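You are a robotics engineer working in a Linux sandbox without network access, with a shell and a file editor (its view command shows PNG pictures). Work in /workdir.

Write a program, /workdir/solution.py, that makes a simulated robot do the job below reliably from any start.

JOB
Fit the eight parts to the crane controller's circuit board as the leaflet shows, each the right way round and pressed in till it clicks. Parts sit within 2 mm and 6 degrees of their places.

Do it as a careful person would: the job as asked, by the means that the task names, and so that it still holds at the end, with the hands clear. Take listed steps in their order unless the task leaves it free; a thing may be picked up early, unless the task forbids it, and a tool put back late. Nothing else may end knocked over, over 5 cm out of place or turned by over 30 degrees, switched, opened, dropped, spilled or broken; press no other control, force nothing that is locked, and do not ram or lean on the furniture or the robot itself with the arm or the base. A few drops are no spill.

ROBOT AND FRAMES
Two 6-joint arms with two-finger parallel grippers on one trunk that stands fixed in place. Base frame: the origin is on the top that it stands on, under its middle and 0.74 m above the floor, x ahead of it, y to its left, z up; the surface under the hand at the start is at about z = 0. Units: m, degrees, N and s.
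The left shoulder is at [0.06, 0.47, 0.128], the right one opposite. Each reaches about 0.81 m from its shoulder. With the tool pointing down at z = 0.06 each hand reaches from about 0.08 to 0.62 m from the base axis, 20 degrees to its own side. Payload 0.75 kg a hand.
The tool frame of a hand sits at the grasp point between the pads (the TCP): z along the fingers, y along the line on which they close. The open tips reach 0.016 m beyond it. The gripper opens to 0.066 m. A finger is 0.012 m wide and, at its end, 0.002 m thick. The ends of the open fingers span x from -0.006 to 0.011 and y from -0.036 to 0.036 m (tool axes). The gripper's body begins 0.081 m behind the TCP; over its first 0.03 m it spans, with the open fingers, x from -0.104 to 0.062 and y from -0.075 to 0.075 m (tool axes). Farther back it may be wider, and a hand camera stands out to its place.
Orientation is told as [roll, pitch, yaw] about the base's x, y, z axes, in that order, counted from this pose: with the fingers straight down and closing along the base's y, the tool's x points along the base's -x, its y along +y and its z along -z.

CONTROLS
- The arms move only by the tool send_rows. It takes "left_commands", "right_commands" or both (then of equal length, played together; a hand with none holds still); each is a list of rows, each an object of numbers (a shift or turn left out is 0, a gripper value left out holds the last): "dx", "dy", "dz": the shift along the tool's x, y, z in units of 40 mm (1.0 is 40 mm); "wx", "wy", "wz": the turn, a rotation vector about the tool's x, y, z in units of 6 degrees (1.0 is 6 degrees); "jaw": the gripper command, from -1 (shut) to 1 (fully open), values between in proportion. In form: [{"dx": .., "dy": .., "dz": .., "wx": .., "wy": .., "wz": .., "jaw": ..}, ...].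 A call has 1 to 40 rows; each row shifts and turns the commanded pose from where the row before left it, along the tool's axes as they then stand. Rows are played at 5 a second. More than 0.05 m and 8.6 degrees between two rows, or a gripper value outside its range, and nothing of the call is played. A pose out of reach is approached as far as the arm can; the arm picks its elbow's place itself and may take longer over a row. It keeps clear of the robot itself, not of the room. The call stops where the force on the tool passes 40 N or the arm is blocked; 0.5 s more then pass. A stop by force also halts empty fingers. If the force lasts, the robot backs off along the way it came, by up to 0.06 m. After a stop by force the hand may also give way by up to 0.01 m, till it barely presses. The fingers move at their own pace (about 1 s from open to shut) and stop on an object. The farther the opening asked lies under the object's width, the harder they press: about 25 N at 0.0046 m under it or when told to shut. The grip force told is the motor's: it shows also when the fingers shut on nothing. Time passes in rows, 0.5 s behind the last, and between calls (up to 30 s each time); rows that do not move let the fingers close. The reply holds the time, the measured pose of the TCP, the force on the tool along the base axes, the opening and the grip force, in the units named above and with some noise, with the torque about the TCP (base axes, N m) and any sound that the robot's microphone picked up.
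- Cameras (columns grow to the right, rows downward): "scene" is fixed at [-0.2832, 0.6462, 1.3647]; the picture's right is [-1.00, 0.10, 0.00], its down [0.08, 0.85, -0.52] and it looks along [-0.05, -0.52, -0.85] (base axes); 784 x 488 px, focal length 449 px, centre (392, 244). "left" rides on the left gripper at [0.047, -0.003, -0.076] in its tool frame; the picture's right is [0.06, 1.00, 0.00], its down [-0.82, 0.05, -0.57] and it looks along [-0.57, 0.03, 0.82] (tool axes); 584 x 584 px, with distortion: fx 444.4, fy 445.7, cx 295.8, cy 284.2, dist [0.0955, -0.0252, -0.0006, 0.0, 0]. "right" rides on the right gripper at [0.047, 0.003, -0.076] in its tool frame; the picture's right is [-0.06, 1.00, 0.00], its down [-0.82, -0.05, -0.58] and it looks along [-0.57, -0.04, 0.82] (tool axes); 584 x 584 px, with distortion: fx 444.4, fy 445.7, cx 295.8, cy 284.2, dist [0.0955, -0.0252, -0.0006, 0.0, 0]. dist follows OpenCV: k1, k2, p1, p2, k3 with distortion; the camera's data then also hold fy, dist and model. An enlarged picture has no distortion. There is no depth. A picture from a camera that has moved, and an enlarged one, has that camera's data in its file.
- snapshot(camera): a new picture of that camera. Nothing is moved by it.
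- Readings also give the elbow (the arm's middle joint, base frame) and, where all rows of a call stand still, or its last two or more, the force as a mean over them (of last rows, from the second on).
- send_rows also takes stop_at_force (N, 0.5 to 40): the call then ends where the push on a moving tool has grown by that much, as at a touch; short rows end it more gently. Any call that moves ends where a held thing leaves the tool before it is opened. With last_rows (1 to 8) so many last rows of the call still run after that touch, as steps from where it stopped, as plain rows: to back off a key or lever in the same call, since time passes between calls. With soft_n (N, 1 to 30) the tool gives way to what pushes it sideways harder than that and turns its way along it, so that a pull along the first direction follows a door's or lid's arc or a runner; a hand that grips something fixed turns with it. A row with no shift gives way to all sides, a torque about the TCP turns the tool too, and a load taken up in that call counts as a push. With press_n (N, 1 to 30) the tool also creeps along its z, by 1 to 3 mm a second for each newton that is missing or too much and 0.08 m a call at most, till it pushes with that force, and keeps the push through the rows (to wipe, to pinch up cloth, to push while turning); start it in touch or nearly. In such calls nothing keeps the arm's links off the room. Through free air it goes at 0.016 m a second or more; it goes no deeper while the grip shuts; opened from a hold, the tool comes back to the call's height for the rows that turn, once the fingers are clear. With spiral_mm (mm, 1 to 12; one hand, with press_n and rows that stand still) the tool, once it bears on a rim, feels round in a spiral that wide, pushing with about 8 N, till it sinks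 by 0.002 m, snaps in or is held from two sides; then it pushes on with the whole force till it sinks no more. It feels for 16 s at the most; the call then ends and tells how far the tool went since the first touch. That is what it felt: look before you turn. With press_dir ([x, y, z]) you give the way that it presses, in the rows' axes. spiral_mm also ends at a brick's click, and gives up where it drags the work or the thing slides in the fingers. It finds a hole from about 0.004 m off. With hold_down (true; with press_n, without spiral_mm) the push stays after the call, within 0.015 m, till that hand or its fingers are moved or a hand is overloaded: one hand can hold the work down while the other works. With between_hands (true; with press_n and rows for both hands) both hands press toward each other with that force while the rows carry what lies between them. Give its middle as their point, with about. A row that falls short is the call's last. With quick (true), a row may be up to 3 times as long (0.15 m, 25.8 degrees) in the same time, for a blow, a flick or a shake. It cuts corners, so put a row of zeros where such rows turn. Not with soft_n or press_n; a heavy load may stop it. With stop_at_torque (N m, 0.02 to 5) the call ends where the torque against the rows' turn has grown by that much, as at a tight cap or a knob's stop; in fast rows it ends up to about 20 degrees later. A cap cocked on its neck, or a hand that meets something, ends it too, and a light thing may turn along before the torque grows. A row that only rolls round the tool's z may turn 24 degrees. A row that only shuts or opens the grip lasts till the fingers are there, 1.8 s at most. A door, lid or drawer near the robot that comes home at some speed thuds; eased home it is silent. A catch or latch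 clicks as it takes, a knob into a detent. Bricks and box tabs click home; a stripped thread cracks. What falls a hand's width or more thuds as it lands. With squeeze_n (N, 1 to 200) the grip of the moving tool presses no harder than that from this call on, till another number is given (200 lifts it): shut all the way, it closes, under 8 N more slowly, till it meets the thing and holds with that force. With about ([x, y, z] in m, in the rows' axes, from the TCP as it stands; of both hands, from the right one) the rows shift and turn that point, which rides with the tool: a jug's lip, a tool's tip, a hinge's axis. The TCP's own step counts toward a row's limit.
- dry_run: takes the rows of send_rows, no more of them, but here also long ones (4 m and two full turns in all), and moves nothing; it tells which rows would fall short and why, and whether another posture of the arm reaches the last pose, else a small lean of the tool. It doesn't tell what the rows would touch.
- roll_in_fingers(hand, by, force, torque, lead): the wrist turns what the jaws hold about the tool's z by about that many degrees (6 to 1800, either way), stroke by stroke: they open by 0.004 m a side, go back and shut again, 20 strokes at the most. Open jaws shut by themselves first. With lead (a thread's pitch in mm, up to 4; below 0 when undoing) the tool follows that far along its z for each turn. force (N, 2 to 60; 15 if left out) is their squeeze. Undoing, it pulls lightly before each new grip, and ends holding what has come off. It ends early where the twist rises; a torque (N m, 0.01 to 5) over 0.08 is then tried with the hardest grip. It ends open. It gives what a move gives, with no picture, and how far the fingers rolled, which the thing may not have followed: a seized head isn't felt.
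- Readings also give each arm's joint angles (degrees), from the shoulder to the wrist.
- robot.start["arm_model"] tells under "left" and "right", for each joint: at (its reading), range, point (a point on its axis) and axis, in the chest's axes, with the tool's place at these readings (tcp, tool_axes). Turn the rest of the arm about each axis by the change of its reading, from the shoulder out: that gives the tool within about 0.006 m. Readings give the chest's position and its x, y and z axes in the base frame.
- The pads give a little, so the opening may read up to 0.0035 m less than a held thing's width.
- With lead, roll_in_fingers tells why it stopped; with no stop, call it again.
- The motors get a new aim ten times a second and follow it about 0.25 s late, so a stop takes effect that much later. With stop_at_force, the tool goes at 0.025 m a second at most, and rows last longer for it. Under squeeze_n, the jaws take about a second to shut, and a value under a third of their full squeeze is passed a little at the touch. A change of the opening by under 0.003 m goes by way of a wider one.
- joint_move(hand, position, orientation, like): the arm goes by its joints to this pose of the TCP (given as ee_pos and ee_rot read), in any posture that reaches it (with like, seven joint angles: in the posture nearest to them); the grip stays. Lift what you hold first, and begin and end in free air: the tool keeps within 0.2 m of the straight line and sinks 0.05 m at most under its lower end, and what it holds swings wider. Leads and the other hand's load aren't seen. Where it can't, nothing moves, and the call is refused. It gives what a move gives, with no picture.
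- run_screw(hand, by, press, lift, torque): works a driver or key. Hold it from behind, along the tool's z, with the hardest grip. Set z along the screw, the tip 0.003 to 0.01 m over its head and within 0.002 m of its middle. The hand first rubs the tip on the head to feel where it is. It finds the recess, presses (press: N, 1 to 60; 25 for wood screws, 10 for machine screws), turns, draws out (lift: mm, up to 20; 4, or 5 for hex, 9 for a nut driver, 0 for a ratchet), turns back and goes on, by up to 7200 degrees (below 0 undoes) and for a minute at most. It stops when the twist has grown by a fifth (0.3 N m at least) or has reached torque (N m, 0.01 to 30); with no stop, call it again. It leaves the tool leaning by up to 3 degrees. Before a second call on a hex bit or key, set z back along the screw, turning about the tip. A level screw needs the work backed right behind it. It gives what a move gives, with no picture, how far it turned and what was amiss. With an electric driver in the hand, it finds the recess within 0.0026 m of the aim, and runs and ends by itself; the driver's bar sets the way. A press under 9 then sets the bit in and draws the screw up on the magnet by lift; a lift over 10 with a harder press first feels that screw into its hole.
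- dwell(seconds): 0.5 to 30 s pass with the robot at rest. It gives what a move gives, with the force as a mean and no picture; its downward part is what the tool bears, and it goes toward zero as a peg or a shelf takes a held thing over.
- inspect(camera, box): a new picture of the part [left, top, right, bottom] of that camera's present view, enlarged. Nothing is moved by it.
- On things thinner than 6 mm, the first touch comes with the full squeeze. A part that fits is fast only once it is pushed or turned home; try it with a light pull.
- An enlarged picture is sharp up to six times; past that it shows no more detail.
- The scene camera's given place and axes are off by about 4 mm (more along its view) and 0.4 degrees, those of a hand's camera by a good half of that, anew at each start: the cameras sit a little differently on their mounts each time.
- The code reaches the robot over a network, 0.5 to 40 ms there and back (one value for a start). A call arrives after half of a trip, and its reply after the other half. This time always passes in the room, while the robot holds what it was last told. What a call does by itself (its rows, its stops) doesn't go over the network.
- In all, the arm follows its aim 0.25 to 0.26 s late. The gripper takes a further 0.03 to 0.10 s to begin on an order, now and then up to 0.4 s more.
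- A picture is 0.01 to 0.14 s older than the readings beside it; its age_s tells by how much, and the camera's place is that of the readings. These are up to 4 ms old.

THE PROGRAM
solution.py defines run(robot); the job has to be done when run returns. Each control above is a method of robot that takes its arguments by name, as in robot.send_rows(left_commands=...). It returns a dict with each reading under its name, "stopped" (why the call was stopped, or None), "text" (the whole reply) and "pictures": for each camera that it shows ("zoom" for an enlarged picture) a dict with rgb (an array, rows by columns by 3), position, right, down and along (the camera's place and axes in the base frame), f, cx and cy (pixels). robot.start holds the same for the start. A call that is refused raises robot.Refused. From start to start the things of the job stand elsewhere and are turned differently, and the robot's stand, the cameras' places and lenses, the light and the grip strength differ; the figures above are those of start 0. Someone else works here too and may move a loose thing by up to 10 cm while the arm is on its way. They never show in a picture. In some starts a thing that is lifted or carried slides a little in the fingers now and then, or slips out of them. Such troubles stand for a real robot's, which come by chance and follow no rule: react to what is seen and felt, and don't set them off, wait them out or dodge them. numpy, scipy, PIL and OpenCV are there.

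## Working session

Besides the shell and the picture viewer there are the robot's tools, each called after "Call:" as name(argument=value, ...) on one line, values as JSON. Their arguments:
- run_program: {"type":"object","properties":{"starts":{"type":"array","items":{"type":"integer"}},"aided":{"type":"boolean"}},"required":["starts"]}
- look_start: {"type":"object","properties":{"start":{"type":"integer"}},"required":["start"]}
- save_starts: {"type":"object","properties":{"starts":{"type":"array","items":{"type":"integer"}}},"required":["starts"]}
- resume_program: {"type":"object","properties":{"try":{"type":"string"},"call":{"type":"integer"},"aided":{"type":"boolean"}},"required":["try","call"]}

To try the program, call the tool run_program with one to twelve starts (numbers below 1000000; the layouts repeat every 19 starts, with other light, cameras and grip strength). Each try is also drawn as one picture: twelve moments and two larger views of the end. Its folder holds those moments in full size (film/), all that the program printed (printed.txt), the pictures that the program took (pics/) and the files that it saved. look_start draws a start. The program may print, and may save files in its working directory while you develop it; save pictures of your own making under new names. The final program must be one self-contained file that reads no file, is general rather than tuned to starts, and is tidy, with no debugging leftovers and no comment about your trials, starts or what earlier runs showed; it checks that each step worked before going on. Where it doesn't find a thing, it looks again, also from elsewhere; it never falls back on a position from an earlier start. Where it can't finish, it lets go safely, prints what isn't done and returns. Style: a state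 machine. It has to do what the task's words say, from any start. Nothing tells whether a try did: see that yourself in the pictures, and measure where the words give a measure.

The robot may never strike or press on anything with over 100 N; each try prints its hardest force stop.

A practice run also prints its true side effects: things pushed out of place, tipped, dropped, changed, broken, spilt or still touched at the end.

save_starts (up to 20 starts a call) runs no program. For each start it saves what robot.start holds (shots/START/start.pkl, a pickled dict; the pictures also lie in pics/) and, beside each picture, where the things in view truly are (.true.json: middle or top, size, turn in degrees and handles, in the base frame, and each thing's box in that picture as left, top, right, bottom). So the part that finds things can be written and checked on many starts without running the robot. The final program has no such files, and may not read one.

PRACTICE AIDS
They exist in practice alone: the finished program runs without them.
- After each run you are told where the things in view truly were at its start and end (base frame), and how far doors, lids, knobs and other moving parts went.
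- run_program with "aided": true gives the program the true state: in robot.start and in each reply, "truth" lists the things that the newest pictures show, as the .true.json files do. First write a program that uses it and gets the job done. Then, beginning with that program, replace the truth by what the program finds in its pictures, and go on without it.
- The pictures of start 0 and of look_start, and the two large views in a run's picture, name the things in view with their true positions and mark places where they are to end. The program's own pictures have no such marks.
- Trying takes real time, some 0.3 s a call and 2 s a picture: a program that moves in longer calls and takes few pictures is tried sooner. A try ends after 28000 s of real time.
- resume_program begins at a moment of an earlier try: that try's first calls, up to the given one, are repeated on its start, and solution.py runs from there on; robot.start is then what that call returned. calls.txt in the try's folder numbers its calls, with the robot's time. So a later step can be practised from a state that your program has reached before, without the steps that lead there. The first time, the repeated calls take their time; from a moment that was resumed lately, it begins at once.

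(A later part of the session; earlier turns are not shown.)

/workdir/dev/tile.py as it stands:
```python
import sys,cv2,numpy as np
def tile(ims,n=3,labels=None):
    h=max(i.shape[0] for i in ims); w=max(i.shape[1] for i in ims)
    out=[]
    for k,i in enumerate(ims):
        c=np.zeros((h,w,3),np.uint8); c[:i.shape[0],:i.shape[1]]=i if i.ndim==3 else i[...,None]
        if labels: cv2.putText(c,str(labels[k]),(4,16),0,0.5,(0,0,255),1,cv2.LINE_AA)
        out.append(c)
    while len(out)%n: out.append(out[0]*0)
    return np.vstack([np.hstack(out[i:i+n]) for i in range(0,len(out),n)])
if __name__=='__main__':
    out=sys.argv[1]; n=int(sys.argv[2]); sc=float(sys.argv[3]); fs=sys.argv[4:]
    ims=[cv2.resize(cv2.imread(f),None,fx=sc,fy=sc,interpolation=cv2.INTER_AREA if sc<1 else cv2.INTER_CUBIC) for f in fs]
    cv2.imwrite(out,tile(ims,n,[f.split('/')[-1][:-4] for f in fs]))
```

```bash
cd /workdir && cat dev/eng.py dev/ba.py
```

```text
import numpy as np, cv2
from scipy.spatial import ConvexHull
from scipy.spatial.transform import Rotation as Rot
def T(R,p):
    M=np.eye(4); M[:3,:3]=R; M[:3,3]=p; return M
def inv(M): return T(M[:3,:3].T,-M[:3,:3].T@M[:3,3])
def ap(M,P): return P@M[:3,:3].T+M[:3,3]
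def box(x,y,sx,sy,z0,z1,mat,ch=0):
    ring=lambda z,c:[(x+a*(sx/2-c),y+b*(sy/2-c),z) for a in(-1,1) for b in(-1,1)]
    return np.array(ring(z1,0)+(ring(z0+ch,0)+ring(z0,ch) if ch else ring(z0,0))),mat
def cyl(x,y,d,z0,z1,mat,n=16,ch=0):
    a=np.arange(n)*2*np.pi/n
    ring=lambda z,r:np.c_[x+r*np.cos(a),y+r*np.sin(a),np.full(n,z)]
    return np.vstack([ring(z0,d/2)]+([ring(z1-ch,d/2),ring(z1,d/2-ch)] if ch else [ring(z1,d/2)])),mat
def frame(x,y,sx,sy,w,z0,z1,mat):
    return [box(x,y+s*(sy-w)/2,sx,w,z0,z1,mat) for s in(-1,1)]+[box(x+s*(sx-w)/2,y,w,sy-2*w,z0,z1,mat) for s in(-1,1)]
class Shape:
    def __init__(s,solids,spacing):
        s.solids=solids; s.planes=[]; s.mat=[m for v,m in solids]; ref=[]; off=0
        for v,m in solids:
            h=ConvexHull(v); s.planes.append(h.equations[np.unique(h.equations.round(5),axis=0,return_index=True)[1]])
            for i,nb in enumerate(h.neighbors):
                for j in nb:
                    if j>i and h.equations[i,:3]@h.equations[j,:3]<0.9999:
                        a,b=np.intersect1d(h.simplices[i],h.simplices[j]); n=max(1,round(np.linalg.norm(v[a]-v[b])/spacing))
                        ref+=[(a+off,b+off,(k+.5)/n) for k in range(n)]
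            off+=len(v)
        s.ref=np.array(ref); s.V=np.vstack([v for v,m in solids]); s.P,s.D=s.samples(s.V)
    def samples(s,V):
        a,b=V[s.ref[:,0].astype(int)],V[s.ref[:,1].astype(int)]
        return a+(b-a)*s.ref[:,2:],(b-a)/np.linalg.norm(b-a,axis=1)[:,None]
    def cast(s,o,d):
        n=len(d); dep=np.full(n,np.inf); hit=np.full(n,-1); nor=np.zeros((n,3)); ar=np.arange(n)
        for i,P in enumerate(s.planes):
            den=P[:,:3]@d.T; den[den==0]=1e-12
            t=-(P[:,:3]@o+P[:,3])[:,None]/den
            near=np.where(den<0,t,-np.inf); tn=near.max(0)
            ok=np.flatnonzero((tn<np.where(den>0,t,np.inf).min(0))&(tn<dep)&(tn>0))
            dep[ok]=tn[ok]; hit[ok]=i; nor[ok]=P[near[:,ok].argmax(0),:3]
        return dep,hit,nor
class Pic:
    def __init__(s,p):
        im=p['rgb']; s.f=p['f']; s.c=np.array([p['cx'],p['cy']])
        if 'dist' in p:
            K=np.array([[p['f'],0,p['cx']],[0,p['fy'],p['cy']],[0,0,1]]); K2=K.copy(); K2[1,1]=p['f']
            im=cv2.undistort(im,K,np.array(p['dist'],float),None,K2)
        s.rgb=im; s.im=im.astype(np.float32); s.mask=np.ones(im.shape[:2],np.uint8)
        R=np.array([p['right'],p['down'],p['along']]).T; u,_,v=np.linalg.svd(R); s.cam=T(u@v,np.array(p['position'])*1000)
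    def proj(s,Q): return Q[...,:2]/Q[...,2:]*s.f+s.c
    def rays(s,uv): return np.concatenate([(uv-s.c)/s.f,np.ones(uv.shape[:-1]+(1,))],-1)
def sample(im,uv): return cv2.remap(im,uv[...,0].astype(np.float32),uv[...,1].astype(np.float32),cv2.INTER_LINEAR,borderMode=cv2.BORDER_REPLICATE)
def visible(sh,pic,M,side=1.5):
    Q=ap(M,sh.P); uv=pic.proj(Q); t=pic.proj(Q+sh.D@M[:3,:3].T*0.1)-uv; ln=np.linalg.norm(t,axis=1)
    h,w=pic.mask.shape
    i=np.flatnonzero((Q[:,2]>10)&(uv>4).all(1)&(uv[:,0]<w-5)&(uv[:,1]<h-5)&(ln*Q[:,2]/pic.f>0.02))
    i=i[pic.mask[uv[i,1].astype(int),uv[i,0].astype(int)]>0]
    o=inv(M)[:3,3]; R=M[:3,:3]
    i=i[sh.cast(o,pic.rays(uv[i])@R)[0]>Q[i,2]-0.15]
    n=t[i,::-1]*[1,-1]/ln[i,None]
    _,ha,na=sh.cast(o,pic.rays(uv[i]-n*side)@R); _,hb,nb=sh.cast(o,pic.rays(uv[i]+n*side)@R)
    mat=np.array(sh.mat+['bg']); a,b=mat[ha],mat[hb]
    k=(a!=b)|((a!='bg')&((na*nb).sum(1)<0.6))
    return i[k],n[k],a[k],b[k]
def search(pic,uv,n,reach,blur):
    im=cv2.GaussianBlur(pic.im,(0,0),blur); st=max(0.5,blur/2); s=np.arange(-int(reach/st)-2,int(reach/st)+3)*st
    pr=sample(im,uv[:,None]+n[:,None]*s[:,None]); g=np.linalg.norm(pr[:,2:]-pr[:,:-2],axis=2)/(2*st); s=s[1:-1]
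    peak=(g[:,1:-1]>=g[:,:-2])&(g[:,1:-1]>g[:,2:])
    sc=np.where(peak,np.sqrt(g[:,1:-1])*np.exp(-0.7*(s[1:-1]/reach)**2),0); k=sc.argmax(1)+1; ar=np.arange(len(uv))
    a,b,c=g[ar,k-1],g[ar,k],g[ar,k+1]
    d=s[k]+st*np.clip((a-c)/np.minimum(a-2*b+c,-1e-6)/2,-.5,.5)
    return d,np.clip(b*blur/6,0,1)*(sc.max(1)>0)
def solve(pic,M,P,n,target,w,scale,iters=4):
    for _ in range(iters):
        Q=ap(M,P); r=target-(pic.proj(Q)*n).sum(1); c=Q.mean(0)
        g=np.c_[n,-(n*Q[:,:2]).sum(1)/Q[:,2]]*(pic.f/Q[:,2:]); J=np.c_[np.cross(Q-c,g),g]
        k=w/(1+(r/scale)**2)**2; H=J.T@(J*k[:,None])
        x=np.linalg.solve(H+np.diag([20,20,20,.1,.1,.1]),J.T@(k*r))
        R=Rot.from_rotvec(x[:3]).as_matrix(); M=T(R,c+x[3:]-R@c)@M
    return M,r,k
def refine(sh,pic,M,stages):
    for reach,blur in stages:
        i,n,a,b=visible(sh,pic,M)
        for _ in range(2):
            uv=pic.proj(ap(M,sh.P[i])); d,w=search(pic,uv,n,reach,blur); tg=(uv*n).sum(1)+d
            M,r,k=solve(pic,M,sh.P[i],n,tg,w,reach/2.5)
    return M,(i,n,tg,w,r,k)
def draw(sh,pic,M,sc=1,col=(0,255,255)):
    im=cv2.resize(pic.rgb[:,:,::-1],None,fx=sc,fy=sc,interpolation=cv2.INTER_CUBIC)
    i,n,a,b=visible(sh,pic,M)
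    for u in (pic.proj(ap(M,sh.P[i]))+.5)*sc-.5: cv2.circle(im,tuple(np.round(u*16).astype(int)),12,col,-1,cv2.LINE_AA,4)
    return im
from eng import *
def bundle(build,p,fixed,views,spacing,rounds=4,stages=((2.5,.7),),scale=0.6,prior=1.0,verbose=True):
    """views: list of [pic,M]"""
    p=dict(p); keys=[k for k in p if k not in fixed]
    for it in range(rounds):
        sh=Shape(build(p),spacing); dP=[]
        for k in keys:
            q=dict(p); q[k]+=1e-3; dP.append((sh.samples(np.vstack([v for v,m in build(q)]))[0]-sh.P)/1e-3)
        dP=np.array(dP); H=np.eye(len(keys))*prior; b=np.zeros(len(keys)); rs=[]
        for v in views:
            pic=v[0]; M,(i,n,tg,w,r,k)=refine(sh,pic,v[1],stages); v[1]=M
            Q=ap(M,sh.P[i]); c=Q.mean(0); g=np.c_[n,-(n*Q[:,:2]).sum(1)/Q[:,2]]*(pic.f/Q[:,2:]); J=np.c_[np.cross(Q-c,g),g]
            Jp=np.einsum('knj,nj->nk',dP[:,i],g@M[:3,:3]); k=w/(1+(r/scale)**2)**2
            A=J.T@(J*k[:,None])+np.eye(6)*1e-3; B=Jp.T@(J*k[:,None]); Ai=np.linalg.inv(A)
            H+=Jp.T@(Jp*k[:,None])-B@Ai@B.T; b+=Jp.T@(k*r)-B@Ai@(J.T@(k*r)); rs.append(np.median(np.abs(r)))
        d=np.linalg.solve(H,b)*1.4
        for k,x in zip(keys,d): p[k]+=x
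        if verbose: print(it,'med',np.mean(rs).round(3),'step',np.abs(d).max().round(2))
    sd=np.sqrt(np.diag(np.linalg.inv(H)))
    print(', '.join('%s=%.2f%s'%(k,p[k],'?' if s>0.15 else '') for k,s in zip(keys,sd)))
    return p
```

```bash
cd /workdir && cat dev/parts.py dev/fit.py dev/p1.py dev/b3.py
```

```text
from eng import *
class O:
    def __init__(s,d): s.__dict__.update(d)
def pins(o): return [box(0,o.r,o.l1,o.w,0,o.h,'black',o.ch),box(0,-o.r,o.l2,o.w,0,o.h,'black',o.ch)]
def processor(p):
    o=O(p); z=o.h+o.t
    return pins(o)+[box(0,0,o.sx,o.sy,o.h,z,'blue'),box(o.ax,0,o.al,o.aw,z,o.az,'metal'),box(o.bx,0,o.bl,o.bl,z,o.bz,'black'),box(o.ux,0,o.ul,o.uw,z,o.uz,'metal')]
def driver(p):
    o=O(p); z=o.h+o.t
    return pins(o)+[box(0,0,o.sx,o.sy,o.h,z,'red'),box(0,0,4*o.fp+o.ft,o.fw,z,o.bz,'metal')]+[box(k*o.fp,0,o.ft,o.fw,o.bz,o.top,'metal') for k in range(-2,3)]
def display(p):
    o=O(p); z=o.h+o.t
    return pins(o)+[box(0,0,o.sx,o.sy,o.h,z,'black'),box(o.ax,o.ay,o.al,o.aw,z,o.az,'metal'),box(o.ax,o.ay,o.fl,o.fw,o.az,o.az+.2,'black')]
def relay(p):
    o=O(p)
    return pins(o)+[box(0,0,o.sx,o.sy,o.h,o.top,'orange')]
def plug(p):
    o=O(p)
    return [box(0,0,o.bx,o.by,0,o.h,'green',o.ch),box((o.bx/2+o.kx)/2,0,o.kx-o.bx/2,o.ky,o.kz,o.h,'green'),box(o.cx,0,o.sx,o.sy,o.h,o.top,'green')]+[cyl(o.x,k*o.p,o.d,o.top,o.top+o.sh,'metal',8) for k in(-1.5,-.5,.5,1.5)]+[box(o.cx+o.sx/2+.1,k*o.p,.2,o.hw,o.h0,o.h1,'black') for k in(-1.5,-.5,.5,1.5)]
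def fuse(p):
    o=O(p)
    return [box(0,0,o.bx,o.by,0,o.h,'rose',o.ch),box(0,0,o.sx,o.sy,o.h,o.top,'metal'),box(0,0,o.wx,o.wy,o.top,o.top+.3,'wire')]
def knob(p):
    o=O(p)
    return [cyl(0,0,o.d,0,o.h,'yellow',24),cyl(0,0,o.cd,o.h,o.top,'black',16),cyl(0,0,o.hd,-.05,0,'hole',12)]
B=dict(processor=(processor,dict(r=10.5,l1=40,l2=26,w=5,h=10,ch=1.2,t=1.6,sx=52,sy=26,ax=8,al=18,aw=15,az=14.4,bx=-9.5,bl=6,bz=12.6,ux=-22.5,ul=7,uw=7.5,uz=15.5),['sx']),
 driver=(driver,dict(r=8.5,l1=20,l2=10,w=5,h=10,ch=1.2,t=1.6,sx=22,sy=22,fp=3.2,ft=1.2,fw=14,bz=14,top=24),['sy']),
 display=(display,dict(r=10.5,l1=26,l2=16,w=5,h=10,ch=1.2,t=1.6,sx=34,sy=26,ax=0,ay=0,al=30,aw=17,az=19.6,fl=28.5,fw=15.5),['sx']),
 relay=(relay,dict(r=7,l1=14,l2=8,w=5,h=9,ch=1.2,sx=17,sy=21,top=27),['sy']),
 plug=(plug,dict(bx=9,by=20,h=8,ch=1,kx=6.7,ky=4.6,kz=.5,cx=.5,sx=15,sy=22,top=21.5,x=-1.5,p=5,d=3.4,sh=.5,hw=3,h0=10.5,h1=16),['sy']),
 fuse=(fuse,dict(bx=12,by=15,h=20.5,ch=1,sx=13,sy=16,top=22,wx=1.8,wy=9),['sy']),
 knob=(knob,dict(d=19.6,h=14.5,cd=15,top=15,hd=6.6),['d']))
NAMES={'processor module':'processor','display module':'display','motor driver':'driver','relay':'relay','terminal plug':'plug','cartridge fuse':'fuse','speed knob':'knob'}
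from eng import *
# hue (deg), hue tolerance, saturation range, value range
TINT=dict(blue=(224,14,.35,.95,.12,1),red=(2,10,.4,1,.15,1),orange=(29,6,.66,1,.25,1),green=(124,14,.35,.85,.12,1),rose=(352,10,.35,.75,.2,.95),
  yellow=(43,6,.66,1,.25,1),hole=(36,10,.66,1,.1,.7),black=(0,180,0,.35,0,.24),metal=(40,180,0,.35,.3,1),wire=(40,180,0,.3,.25,1))
def hsv(im):
    h=cv2.cvtColor(im/255,cv2.COLOR_RGB2HSV); h[...,1]*=h[...,2]/(h[...,2]+.04)*1.04; return h
def tint_cost(H,t):
    h,s,v=H[...,0],H[...,1],H[...,2]; out=lambda x,a,b:np.maximum(np.maximum(a-x,x-b),0)
    dh=np.radians(np.maximum(np.abs((h-t[0]+180)%360-180)-t[1],0))*s
    k=v/(v+.1)
    d=((dh*k/.07)**2+(out(s,t[2],t[3])*k/.07)**2+(out(np.sqrt(v),t[4]**.5,t[5]**.5)/.045)**2)
    return d/(1+d)
class Costs:
    def __init__(s,pic,mats,centre,radius):
        H=hsv(cv2.GaussianBlur(pic.im,(0,0),1.0)); s.map={m:tint_cost(H,TINT[m]) for m in mats}
        if 'metal' in s.map: s.map['metal']=.15+.5*s.map['metal']
        if 'wire' in s.map: s.map['wire']=s.map['metal']
        a=np.arange(0,2*np.pi,.05); uv=centre+np.stack([np.cos(a),np.sin(a)],1)[:,None]*(radius*np.array([1.15,1.3,1.5]))[:,None]
        uv=np.clip(uv,2,np.array(pic.mask.shape[::-1])-3); ring=sample(pic.im,uv)[sample(pic.mask,uv)>0]
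        own=np.min([tint_cost(hsv(ring[None]),TINT[m])[0] for m in mats if m not in('metal','wire')],0)
        ring=ring[own>.5] if (own>.5).sum()>20 else ring
        cv2.setRNGSeed(1); _,lab,cen=cv2.kmeans(ring,5,None,(cv2.TERM_CRITERIA_MAX_ITER,10,0),1,cv2.KMEANS_PP_CENTERS)
        s.map['bg']=np.min([tint_cost(H,(h,4+2/(sa+.02),sa-.05,sa+.1,max(.5*v,.2),v*1.2)) for k,(h,sa,v) in enumerate(hsv(cen[None])[0]) if (lab==k).mean()>.04],0)
        s.map['bg']=np.minimum(s.map['bg'],.8)
        for m in s.map.values(): m[pic.mask==0]=.5
def align(a,b):
    v=np.cross(a,b); n=np.linalg.norm(v); return Rot.from_rotvec(v/max(n,1e-9)*np.arctan2(n,a@b)).as_matrix()
Z=np.array([0,0,1.])
class Part(Shape):
    def __init__(s,solids):
        super().__init__(solids,1.0); s.centre=(s.V.min(0)+s.V.max(0))/2; s.radius=np.linalg.norm(s.V-s.centre,axis=1).max(); s.mats=sorted(set(s.mat)); s.tpl=None
        s.sure=[m for m in s.mats if m not in('metal','wire')]
    def templates(s,n=260,g=30):
        if s.tpl is None:
            k=np.arange(n)+.5; z=1-2*k/n; a=k*np.pi*(3-5**.5); dirs=np.c_[np.sqrt(1-z*z)*np.cos(a),np.sqrt(1-z*z)*np.sin(a),z]
            ax=((np.arange(g)+.5)/g*2-1)*s.radius*1.15; grid=np.dstack(np.meshgrid(ax,ax)).reshape(-1,2); Rs=[];L=[];off=[]
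            idx=np.array([s.mats.index(m) for m in s.mat]+[-1]); sure=np.array([m in s.sure for m in s.mat]+[False])
            for d in dirs:
                R=align(d,Z); o=s.centre-d*150
                h=s.cast(o,np.c_[grid,np.full(len(grid),150)]@R)[1]; c=grid[sure[h]].mean(0)
                h=s.cast(o,np.c_[grid+c,np.full(len(grid),150)]@R)[1]
                Rs.append(R); off.append(c); L.append((idx[h]==np.arange(len(s.mats))[:,None]).ravel())
            s.tpl=np.array(Rs),np.array(off),np.array(L,np.float32),grid
        return s.tpl
def coarse(part,pic,costs,centre,dist,keep=14):
    Rs,off,L,grid=part.templates(); ray=pic.rays(centre); ray/=np.linalg.norm(ray); A=align(Z,ray); cell=(grid[1,0]-grid[0,0])
    gain=[cv2.GaussianBlur(costs.map['bg']-costs.map[m],(0,0),.4*cell*pic.f/dist) for m in part.mats]
    cand=[(a,np.array([x,y])*cell*1.3) for a in np.radians(np.arange(0,360,10)) for x in(-1,0,1) for y in(-1,0,1)]
    rz=lambda a:np.array([[np.cos(a),-np.sin(a),0],[np.sin(a),np.cos(a),0],[0,0,1]])
    uv=np.array([pic.proj(np.c_[grid+d,np.full(len(grid),dist)]@(A@rz(a)).T) for a,d in cand])
    S=L@np.hstack([sample(g,uv) for g in gain]).T
    S=S.reshape(len(Rs),36,9); sh=S.argmax(2); S=S.max(2); out=[]
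    for k in np.argsort(-S.ravel())[:1500]:
        i,j=divmod(k,36); a,d=cand[j*9+sh[i,j]]; B=A@rz(a); R=B@Rs[i]
        if all(part_angle(part,R,M[:3,:3])>30 for M in out):
            out.append(T(R,B@np.r_[d-off[i],dist]-R@part.centre))
            if len(out)==keep: break
    return out
def part_angle(part,A,B):
    D=A.T@B
    if 'yellow' in part.mats: return np.degrees(np.arccos(np.clip(D[2,2],-1,1)))
    tr=np.trace(D)
    if 'rose' in part.mats: tr=max(tr,2*D[2,2]-tr)
    return np.degrees(np.arccos(np.clip((tr-1)/2,-1,1)))
def region_refine(part,pic,costs,M,reaches):
    names=list(costs.map); stack=[costs.map[m] for m in names]
    for reach in reaches:
        px=pic.f/ap(M,part.centre)[2]; i,n,a,b=visible(part,pic,M,.25*px); k=a!=b; i,n,a,b=i[k],n[k],a[k],b[k]
        if len(i)<10: break
        s=np.linspace(-1,1,20)*reach*px; uv=pic.proj(ap(M,part.P[i])); pts=uv[:,None]+n[:,None]*s[:,None]
        pr=np.array([sample(m,pts) for m in stack]); ar=np.arange(len(i)); ia=[names.index(m) for m in a]; ib=[names.index(m) for m in b]
        c=np.cumsum(pr[ia,ar]-pr[ib,ar],1)[:,:-1]; mid=(s[1:]+s[:-1])/2
        p=np.exp(-1.5*(c-c.min(1,keepdims=True))-(mid/reach/px)**2); p/=p.sum(1,keepdims=True); d=p@mid; var=p@mid**2-d*d
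        w=1/(1+var/(.15*reach*px)**2)*(np.abs(d)<.85*reach*px)
        M=solve(pic,M,part.P[i],n,(uv*n).sum(1)+d,w,reach*px*.7,3)[0]
    return M
def score(part,pic,costs,M):
    c=ap(M,part.centre); px=pic.f/c[2]; ax=np.linspace(-1,1,64)*part.radius*1.05*px; uv=np.dstack(np.meshgrid(ax,ax))+pic.proj(c)
    h=part.cast(inv(M)[:3,3],pic.rays(uv.reshape(-1,2))@M[:3,:3])[1].reshape(64,64); bg=sample(costs.map['bg'],uv); mat=np.array(part.mat+['bg'])[h]
    area=sum(((bg-sample(costs.map[m],uv))*(mat==m)).sum() for m in part.mats)*(ax[1]-ax[0])**2
    i,n,a,b=visible(part,pic,M,.25*px); uv=pic.proj(ap(M,part.P[i])); d,w=search(pic,uv,n,.6*px,max(.7,.12*px))
    good=w*np.exp(-(d/max(.7,.2*px))**2)
    return area,good.sum(),good.mean() if len(good) else 0
def blob_centre(part,pic,costs,centre,dist):
    r=part.radius*pic.f/dist
    fg=(costs.map['bg']-np.min([costs.map[m] for m in part.sure],0)>.25).astype(np.uint8); v,u=np.nonzero(cv2.morphologyEx(fg,cv2.MORPH_OPEN,np.ones((3,3))))
    P=np.c_[u,v]
    for k in(1.6,1.3,1.2,1.1,1.1):
        near=np.linalg.norm(P-centre,axis=1)<r*k
        if near.sum()<10: return None
        centre=P[near].mean(0)
    return centre
def locate(part,pic,centre,dist):
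    r=part.radius*pic.f/dist
    for _ in range(2):
        costs=Costs(pic,part.mats,centre,r); centre=blob_centre(part,pic,costs,centre,dist)
        if centre is None: return []
    px=pic.f/dist; out=[]
    for M in coarse(part,pic,costs,centre,dist):
        M=region_refine(part,pic,costs,M,(3,2.5,2,1.5,1))
        if any(part_angle(part,M[:3,:3],o[2][:3,:3])<6 for o in out): continue
        M1=refine(part,pic,M,[(max(2,1*px),max(.7,.2*px)),(max(1.5,.5*px),max(.7,.12*px))])[0]
        a,e,q=score(part,pic,costs,M1); out.append((a/px**2+e*q*.5,M1,M,a/px**2,e,q))
    return sorted(out,key=lambda o:-o[0])
import sys; sys.path.insert(0,'/workdir/dev')
import pickle,time
from fit import *
from parts import *
from tile import tile
P={k:Part(f(p)) for k,(f,p,_) in B.items()}
ims=[];res=[]
for run in['005_start0','005_start1','005_start7']:
  for e in pickle.load(open(f'runs/{run}/log.pkl','rb')):
    name=NAMES[e['t']['name']]; part=P[name]; pic=Pic(e['zoom']); c=ap(inv(pic.cam),np.array(e['t']['centre'])*1000); t=time.time()
    o=locate(part,pic,np.array([292,250.]),np.linalg.norm(c))
    if not o: continue
    M=o[0][1]; W=pic.cam@M; alt=[a for a in o if part_angle(part,a[1][:3,:3],M[:3,:3])>20]
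    print(len(ims),name,e['t']['tilt'],e['t']['yaw'],'-> %.0f %.0f'%(np.degrees(np.arccos(W[2,2])),np.degrees(np.arctan2(W[1,0],W[0,0]))),'s %.0f (%.0f %.0f %.2f) alt %.0f'%(o[0][0],*o[0][3:],alt[0][0] if alt else 0),'%.1fs'%(time.time()-t))
    ims.append(cv2.resize(draw(part,pic,M),(220,220),interpolation=cv2.INTER_AREA)); res.append((name,e,M))
cv2.imwrite('v/a.png',tile(ims,8,list(range(len(ims))))); pickle.dump(res,open('v/pfit.pkl','wb'))
import sys; sys.path.insert(0,'/workdir/dev')
import pickle,time
from eng import *
from tile import tile
np.set_printoptions(precision=2,suppress=True,linewidth=200)
P0=dict(h=7.,w=2.,sw=9.2,tz=-10.,tt=3.,dy=28.,cy=-26.,x1=-55.,x2=0.,x3=38.,x4=72.,r1=10.5,r2=8.5,r3=7.,r4=10.5,dl=30.6,ds=20.1,hl=24.5,hs=14.3,rl=19.,rs=13.3,cl=45.,cs=30.,
 ph=7.,px0=64.8,px1=81.1,py=24.3,pw=2.,pix=76.5,pk=5.,pkx=79.,fh=7.,fx=16.8,fy=19.3,fw=2.,pot=14.,poth=7.,sd=6.,sh=16.,sch=1.,bx=180.,by=110.,bt=1.6,scx=85.,scy=50.,scd=5.,sch2=1.2,tx=196.,ty=124.,smx=3.,smy=1.6,smh=1.,sm0=-78.,smp=9.,smY=-3.)
def board(p):
    class o: pass
    o.__dict__; o=type('o',(),p)
    S=[box(0,0,o.bx,o.by,-o.bt,0,'pcb'),box(0,0,o.tx,o.ty,o.tz-o.tt,o.tz,'metal')]
    for x,y,r,a,b in[(o.x1,o.dy,o.r1,o.dl,o.ds),(o.x2,o.dy,o.r2,o.hl,o.hs),(o.x3,o.dy,o.r3,o.rl,o.rs),(o.x1,o.cy,o.r4,o.cl,o.cs),(o.x2,o.cy,o.r2,o.hl,o.hs)]:
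        S+=frame(x,y+r,a,o.sw,o.w,0,o.h,'black')+frame(x,y-r,b,o.sw,o.w,0,o.h,'black')
    S+=frame(o.x4,o.cy,o.fx,o.fy,o.fw,0,o.fh,'black')
    bb=lambda x0,x1,y0,y1:box((x0+x1)/2,o.dy+(y0+y1)/2,x1-x0,y1-y0,0,o.ph,'green'); y=o.py/2
    S+=[bb(o.px0,o.px0+o.pw,-y,y),bb(o.px0+o.pw,o.pix,y-o.pw,y),bb(o.px0+o.pw,o.pix,-y,-y+o.pw),bb(o.pix,o.pkx,o.pk/2,y),bb(o.pix,o.pkx,-y,-o.pk/2),bb(o.pkx,o.px1,-y,y)]
    S+=[box(o.x3,o.cy,o.pot,o.pot,0,o.poth,'metal'),cyl(o.x3,o.cy,o.sd,o.poth,o.sh,'shaft',12,o.sch)]
    S+=[cyl(a*o.scx,b*o.scy,o.scd,0,o.sch2,'metal',10) for a in(-1,1) for b in(-1,1)]
    S+=[box(o.sm0+o.smp*k,o.smY,o.smx,o.smy,0,o.smh,'black') for k in range(18)]
    return S
if __name__=='__main__':
    sh=Shape(board(P0),2.5); print(len(sh.P))
    L=pickle.load(open('runs/005_start1/blog.pkl','rb')); pic=Pic(L[20]['zoom']); x=np.load('v/x20.npy'); M=T(Rot.from_rotvec(x[:3]).as_matrix(),x[3:])
    t=time.time(); M,_=refine(sh,pic,M,[(3,1),(2,.7)]); print(time.time()-t)
    # rectified template
    u,v=np.meshgrid(np.arange(-95,95.),-np.arange(-60,60.))
    tp=sample(pic.im,pic.proj(ap(M,np.dstack([u,v,0*u]))))
    feat=lambda im:cv2.GaussianBlur(im[...,1],(0,0),1.2)/(cv2.GaussianBlur(im[...,1],(0,0),6)+10)-1
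    ft=feat(tp)[8:-8,28:-8]
    out=[];ims=[]
    for run in['005_start0','005_start1','005_start7']:
      for e in pickle.load(open(f'runs/{run}/blog.pkl','rb')):
        pic=Pic(e['zoom']); B=T(Rot.from_euler('z',-90,degrees=True).as_matrix(),np.r_[np.array(e['t']['centre'][:2])*1000,26.5])
        best=None
        dark=(cv2.GaussianBlur(pic.im,(0,0),3).max(2)<75).astype(np.uint8); n_,lab=cv2.connectedComponents(cv2.morphologyEx(dark,cv2.MORPH_OPEN,np.ones((9,9))))
        fing=np.isin(lab,[l for l in set(lab[380:560,5])|set(lab[380:560,-5]) if l]); pic.mask=1-cv2.dilate(fing.astype(np.uint8),np.ones((11,11)))
        u,v=np.meshgrid(np.arange(-125,125.),-np.arange(-90,90.))
        for a in range(-8,9,2):
            M=inv(pic.cam)@B@T(Rot.from_euler('z',a,degrees=True).as_matrix(),[0,0,0]); uv=pic.proj(ap(M,np.dstack([u,v,0*u])))
            ok=(uv>2).all(2)&(uv<581).all(2)&(sample(pic.mask,uv)>0)
            c=cv2.matchTemplate((np.clip(feat(sample(pic.im,uv)),-.3,.3)*ok).astype(np.float32),np.clip(ft-ft.mean(),-.3,.3),cv2.TM_CCORR)[8:68,28:88]
            _,m,_,l=cv2.minMaxLoc(c)
            if best is None or m>best[0]: best=m,M@T(np.eye(3),[l[0]-30,-(l[1]-30),0])
        M,(i,n,tg,w,r,k)=refine(sh,pic,best[1],[(16,3),(10,2),(6,1.5),(4,1),(2.5,.7)])
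        print(run,e['h'],len(i),(np.abs(r)<1).mean().round(2),end=' | ')
        out.append((run,e,pic,M,(np.abs(r)<1).mean())); ims.append(cv2.resize(draw(sh,pic,M),(292,292),interpolation=cv2.INTER_AREA))
    pickle.dump(out,open('v/bfit.pkl','wb')); cv2.imwrite('v/a.png',tile(ims[:30],6))
```

```bash
cd /workdir && python dev/p1.py 2>/dev/null | tail -60 && cat dev/k1.py dev/tile.py solution.py
```

```text
0 processor 0 -180.0 -> 5 -180 s 638 (536 327 0.62) alt 308 0.8s
1 processor 0 -180.0 -> 5 -179 s 760 (711 223 0.44) alt 563 0.6s
2 processor 0 -180.0 -> 5 -179 s 491 (454 195 0.37) alt 341 0.6s
3 processor 0 -180.0 -> 23 -177 s 609 (545 234 0.55) alt 435 0.5s
4 driver 0 -158.0 -> 6 -157 s 240 (116 347 0.71) alt 214 0.8s
5 driver 0 -158.0 -> 13 -163 s 221 (182 187 0.42) alt 197 0.7s
6 driver 0 -158.0 -> 3 -156 s 246 (124 344 0.71) alt 214 0.7s
7 driver 0 -158.0 -> 7 -156 s 256 (175 286 0.56) alt 178 0.6s
8 driver 0 -158.0 -> 5 -156 s 336 (195 322 0.88) alt 336 0.6s
9 driver 180 -38.0 -> 174 -37 s 361 (289 196 0.73) alt 287 0.6s
10 driver 180 -38.0 -> 175 -35 s 381 (313 223 0.61) alt 235 0.6s
11 driver 180 -38.0 -> 174 -37 s 247 (173 233 0.64) alt 95 0.7s
12 driver 180 -38.0 -> 177 -37 s 335 (270 203 0.64) alt 275 0.6s
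13 driver 180 -38.0 -> 177 -37 s 347 (280 178 0.76) alt 343 0.6s
14 display 0 -148.0 -> 28 -149 s 244 (214 177 0.34) alt 218 0.7s
15 display 0 -148.0 -> 6 -146 s 159 (115 206 0.42) alt 130 0.6s
16 display 0 -148.0 -> 8 -146 s 497 (432 245 0.53) alt 473 0.6s
17 display 0 -148.0 -> 117 37 s 383 (330 148 0.71) alt 364 0.6s
18 relay 90 41.0 -> 92 122 s 543 (499 146 0.60) alt 507 0.6s
19 relay 90 41.0 -> 89 -16 s 474 (405 192 0.72) alt 420 0.5s
20 relay 90 41.0 -> 90 98 s 447 (376 174 0.82) alt 418 0.5s
21 relay 90 41.0 -> 89 49 s 426 (357 181 0.76) alt 392 0.5s
22 plug 0 -90.0 -> 1 -85 s 290 (242 147 0.65) alt 247 0.9s
23 plug 0 -90.0 -> 14 -87 s 284 (254 112 0.52) alt 265 0.6s
24 plug 0 -90.0 -> 1 -85 s 424 (358 218 0.61) alt 335 0.7s
25 plug 0 -90.0 -> 4 -86 s 367 (306 166 0.73) alt 296 0.7s
26 plug 0 -90.0 -> 4 -85 s 398 (321 230 0.67) alt 301 0.7s
27 fuse 0 -172.0 -> 3 -168 s 328 (246 188 0.87) alt 222 0.6s
28 fuse 0 -172.0 -> 4 -167 s 335 (265 173 0.81) alt 254 0.5s
29 fuse 0 -172.0 -> 13 -73 s 125 (110 83 0.36) alt 124 0.6s
30 fuse 0 -172.0 -> 3 -167 s 221 (169 139 0.75) alt 132 0.5s
31 knob 180 -21.0 -> 177 147 s 356 (315 130 0.64) alt 315 0.6s
32 knob 180 -21.0 -> 175 178 s 364 (319 135 0.67) alt 322 0.4s
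33 processor 180 -68.0 -> 173 -71 s 738 (620 310 0.76) alt 589 0.6s
34 processor 180 -68.0 -> 173 -73 s 887 (806 270 0.60) alt 632 0.7s
35 processor 180 -68.0 -> 174 -75 s 856 (762 289 0.65) alt 626 0.6s
36 processor 180 -68.0 -> 175 -71 s 803 (686 312 0.75) alt 683 0.5s
37 processor 180 -68.0 -> 161 -70 s 881 (839 149 0.57) alt 844 0.6s
38 knob 90 -85.0 -> 100 -96 s 252 (236 79 0.41) alt 242 0.5s
39 knob 90 -85.0 -> 114 138 s 253 (235 88 0.42) alt 250 0.5s
40 knob 90 -85.0 -> 90 90 s 228 (209 82 0.46) alt 222 0.5s
41 knob 90 -85.0 -> 91 -89 s 230 (203 94 0.56) alt 224 0.4s
42 knob 90 -85.0 -> 74 61 s 228 (200 98 0.57) alt 226 0.5s
43 knob 90 -85.0 -> 95 -112 s 265 (197 173 0.80) alt 197 0.4s
44 display 180 -37.0 -> 177 -40 s 458 (399 187 0.63) alt 400 0.5s
45 display 180 -37.0 -> 162 -46 s 534 (510 113 0.41) alt 500 0.5s
46 display 180 -37.0 -> 162 -125 s 460 (449 82 0.26) alt 450 0.5s
47 display 180 -37.0 -> 155 52 s 612 (597 92 0.34) alt 609 0.4s
48 display 180 -37.0 -> 143 141 s 319 (272 173 0.54) alt 318 0.5s
49 driver 109 -154.0 -> 107 -156 s 297 (249 173 0.54) alt 236 0.5s
50 driver 109 -154.0 -> 106 -161 s 422 (348 207 0.72) alt 324 0.5s
51 driver 109 -154.0 -> 107 -162 s 428 (361 224 0.60) alt 288 0.6s
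52 driver 109 -154.0 -> 89 122 s 40 (17 131 0.35) alt 6 0.6s
53 driver 109 146.0 -> 108 128 s 259 (217 167 0.51) alt 208 0.5s
54 driver 109 146.0 -> 109 136 s 439 (361 227 0.69) alt 313 0.5s
55 driver 109 146.0 -> 107 136 s 373 (297 226 0.68) alt 241 0.5s
56 driver 109 146.0 -> 105 133 s 47 (13 123 0.55) alt -5 0.6s
57 driver 109 146.0 -> 109 139 s 246 (140 287 0.74) alt 104 0.6s
import sys; sys.path.insert(0,'/workdir/dev')
import pickle
from kin import *
from scipy.optimize import least_squares
np.set_printoptions(precision=2,suppress=True,linewidth=200)
p,good,views=pickle.load(open('v/bfit2.pkl','rb'))
def err(A,B): return np.r_[(A[:3,3]-B[:3,3])*1000,np.degrees(Rot.from_matrix(A[:3,:3]@B[:3,:3].T).as_rotvec())]
def tw(x): return T(Rot.from_rotvec(np.radians(x[3:])).as_matrix(),np.array(x[:3])/1000)
for run in['005_start0','005_start1','005_start7']:
  st=pickle.load(open(f'runs/{run}/start.pkl','rb'))
  for h in['left','right']:
    K=Kin(st,h); D=[]
    for o,v in zip(good,views):
        if o[0]!=run or o[1]['h']!=h: continue
        e=o[1]; B=T(Rz(-90),np.r_[e['t']['centre'][:2],0.0246]); M=v[1].copy(); M[:3,3]/=1000
        Pr=pose(e['r'],h); X=inv(Pr)@campose(e['zoom']); q=K.ik(Pr,joints(e['r'],h))
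        D.append((q,Pr,X,B@inv(M)))
    X=D[0][2]; print(run,h,len(D),'X',X[:3,3]*1000)
    if run!='005_start7':
      for q,Pr,_,C in D: print('  q',np.degrees(q).round(0),'err',err(C@inv(X),Pr))
    def res(x): return np.concatenate([err(K.fk(q+np.radians(x[:6]))@X@tw(x[6:12]),C)*[1,1,1,4,4,4] for q,Pr,_,C in D]+[x[:6]*0.1,x[6:9]*.2,x[9:12]*2])
    s=least_squares(res,np.zeros(12)); r=s.fun[:-12].reshape(-1,6)/[1,1,1,4,4,4]; print(' fit',s.x,'rms',r.std(0))
import sys,cv2,numpy as np
def tile(ims,n=3,labels=None):
    h=max(i.shape[0] for i in ims); w=max(i.shape[1] for i in ims)
    out=[]
    for k,i in enumerate(ims):
        c=np.zeros((h,w,3),np.uint8); c[:i.shape[0],:i.shape[1]]=i if i.ndim==3 else i[...,None]
        if labels: cv2.putText(c,str(labels[k]),(4,16),0,0.5,(0,0,255),1,cv2.LINE_AA)
        out.append(c)
    while len(out)%n: out.append(out[0]*0)
    return np.vstack([np.hstack(out[i:i+n]) for i in range(0,len(out),n)])
if __name__=='__main__':
    out=sys.argv[1]; n=int(sys.argv[2]); sc=float(sys.argv[3]); fs=sys.argv[4:]
    ims=[cv2.resize(cv2.imread(f),None,fx=sc,fy=sc,interpolation=cv2.INTER_AREA if sc<1 else cv2.INTER_CUBIC) for f in fs]
    cv2.imwrite(out,tile(ims,n,[f.split('/')[-1][:-4] for f in fs]))
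import sys; sys.path.insert(0,'/workdir/dev')
from kin import *
import pickle,time
def run(robot):
    log=[]; glog=[]
    A={h:Arm(robot,h) for h in('left','right')}
    rd=lambda a:{k:v for k,v in a.r.items() if k not in('truth','pictures')}
    l,a=A['left'],A['right']
    l.go(T(R0,[0.2,0.4,0.25]))
    rng=np.random.default_rng(0)
    def path(qs,tag):
        Ps=[a.C]+[a.K.fk(q) for q in qs]
        a.r=robot.send_rows(right_commands=[rows(p,b,n=1)[0] for p,b in zip(Ps,Ps[1:])]); a.C=Ps[-1]; a.q=qs[-1]
        log.append((tag,a.q.copy(),rd(a)))
    M=T(R0,[0.27,-0.05,0.10]); a.go(M); q0=a.q.copy()
    d=np.radians([0.7,-1.3,-1.1,1,1,1])
    for tag in['fast1','slow1','fast1.6','slow1.6','dith','dith2']:
        for k in range(10):
            q=q0+np.radians(rng.normal(0,0.2,6))
            if tag[:4]=='dith':
                n=10 if tag=='dith' else 20
                qs=[q+d*1.3*(-1)**i*(1-i/n) for i in range(n+1)]
            else:
                s=float(tag[4:]); n=1 if tag[:4]=='fast' else 5
                qs=[q+d*s]*2+[q+d*s*(1-(i+1)/n) for i in range(n)]
            path(qs,tag)
            if k%3==0:
                path([q],'rest')
                for j in range(2): path([a.q+np.radians([0,0.25,0,0,0,0])*(i+1) for i in range(2)],'down')
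    pickle.dump((robot.start['arm_model'],log),open('log.pkl','wb'))
    for yaw,jaw in[(0,1),(90,1),(180,1),(-90,1),(0,-1),(90,-1)]:
        if yaw==0 and jaw==1:
            a.go(a.lookpose([0.2,0.05,0.2],90,-45,0.3,-0.2))
        l.go(T(Rz(yaw)@R0,[0.2,0.1,0.15]),jaw=jaw,extra=3)
        s=robot.snapshot(camera='right'); glog.append(dict(r=rd(l),zoom=s['pictures']['right']))
        z=robot.inspect(camera='right',box=[200,0,400,200]); glog.append(dict(r=rd(l),zoom=z['pictures']['zoom']))
    for jaw in[1,0.5,0,-0.4,-0.7,-1]:
        l.line(l.C,jaw=jaw,extra=4); s=robot.snapshot(camera='left'); glog.append(dict(r=rd(l),zoom=s['pictures']['left'])); print(jaw,l.r['left_gripper_width'],l.r['left_grip_force'])
    pickle.dump(glog,open('glog.pkl','wb'))
```

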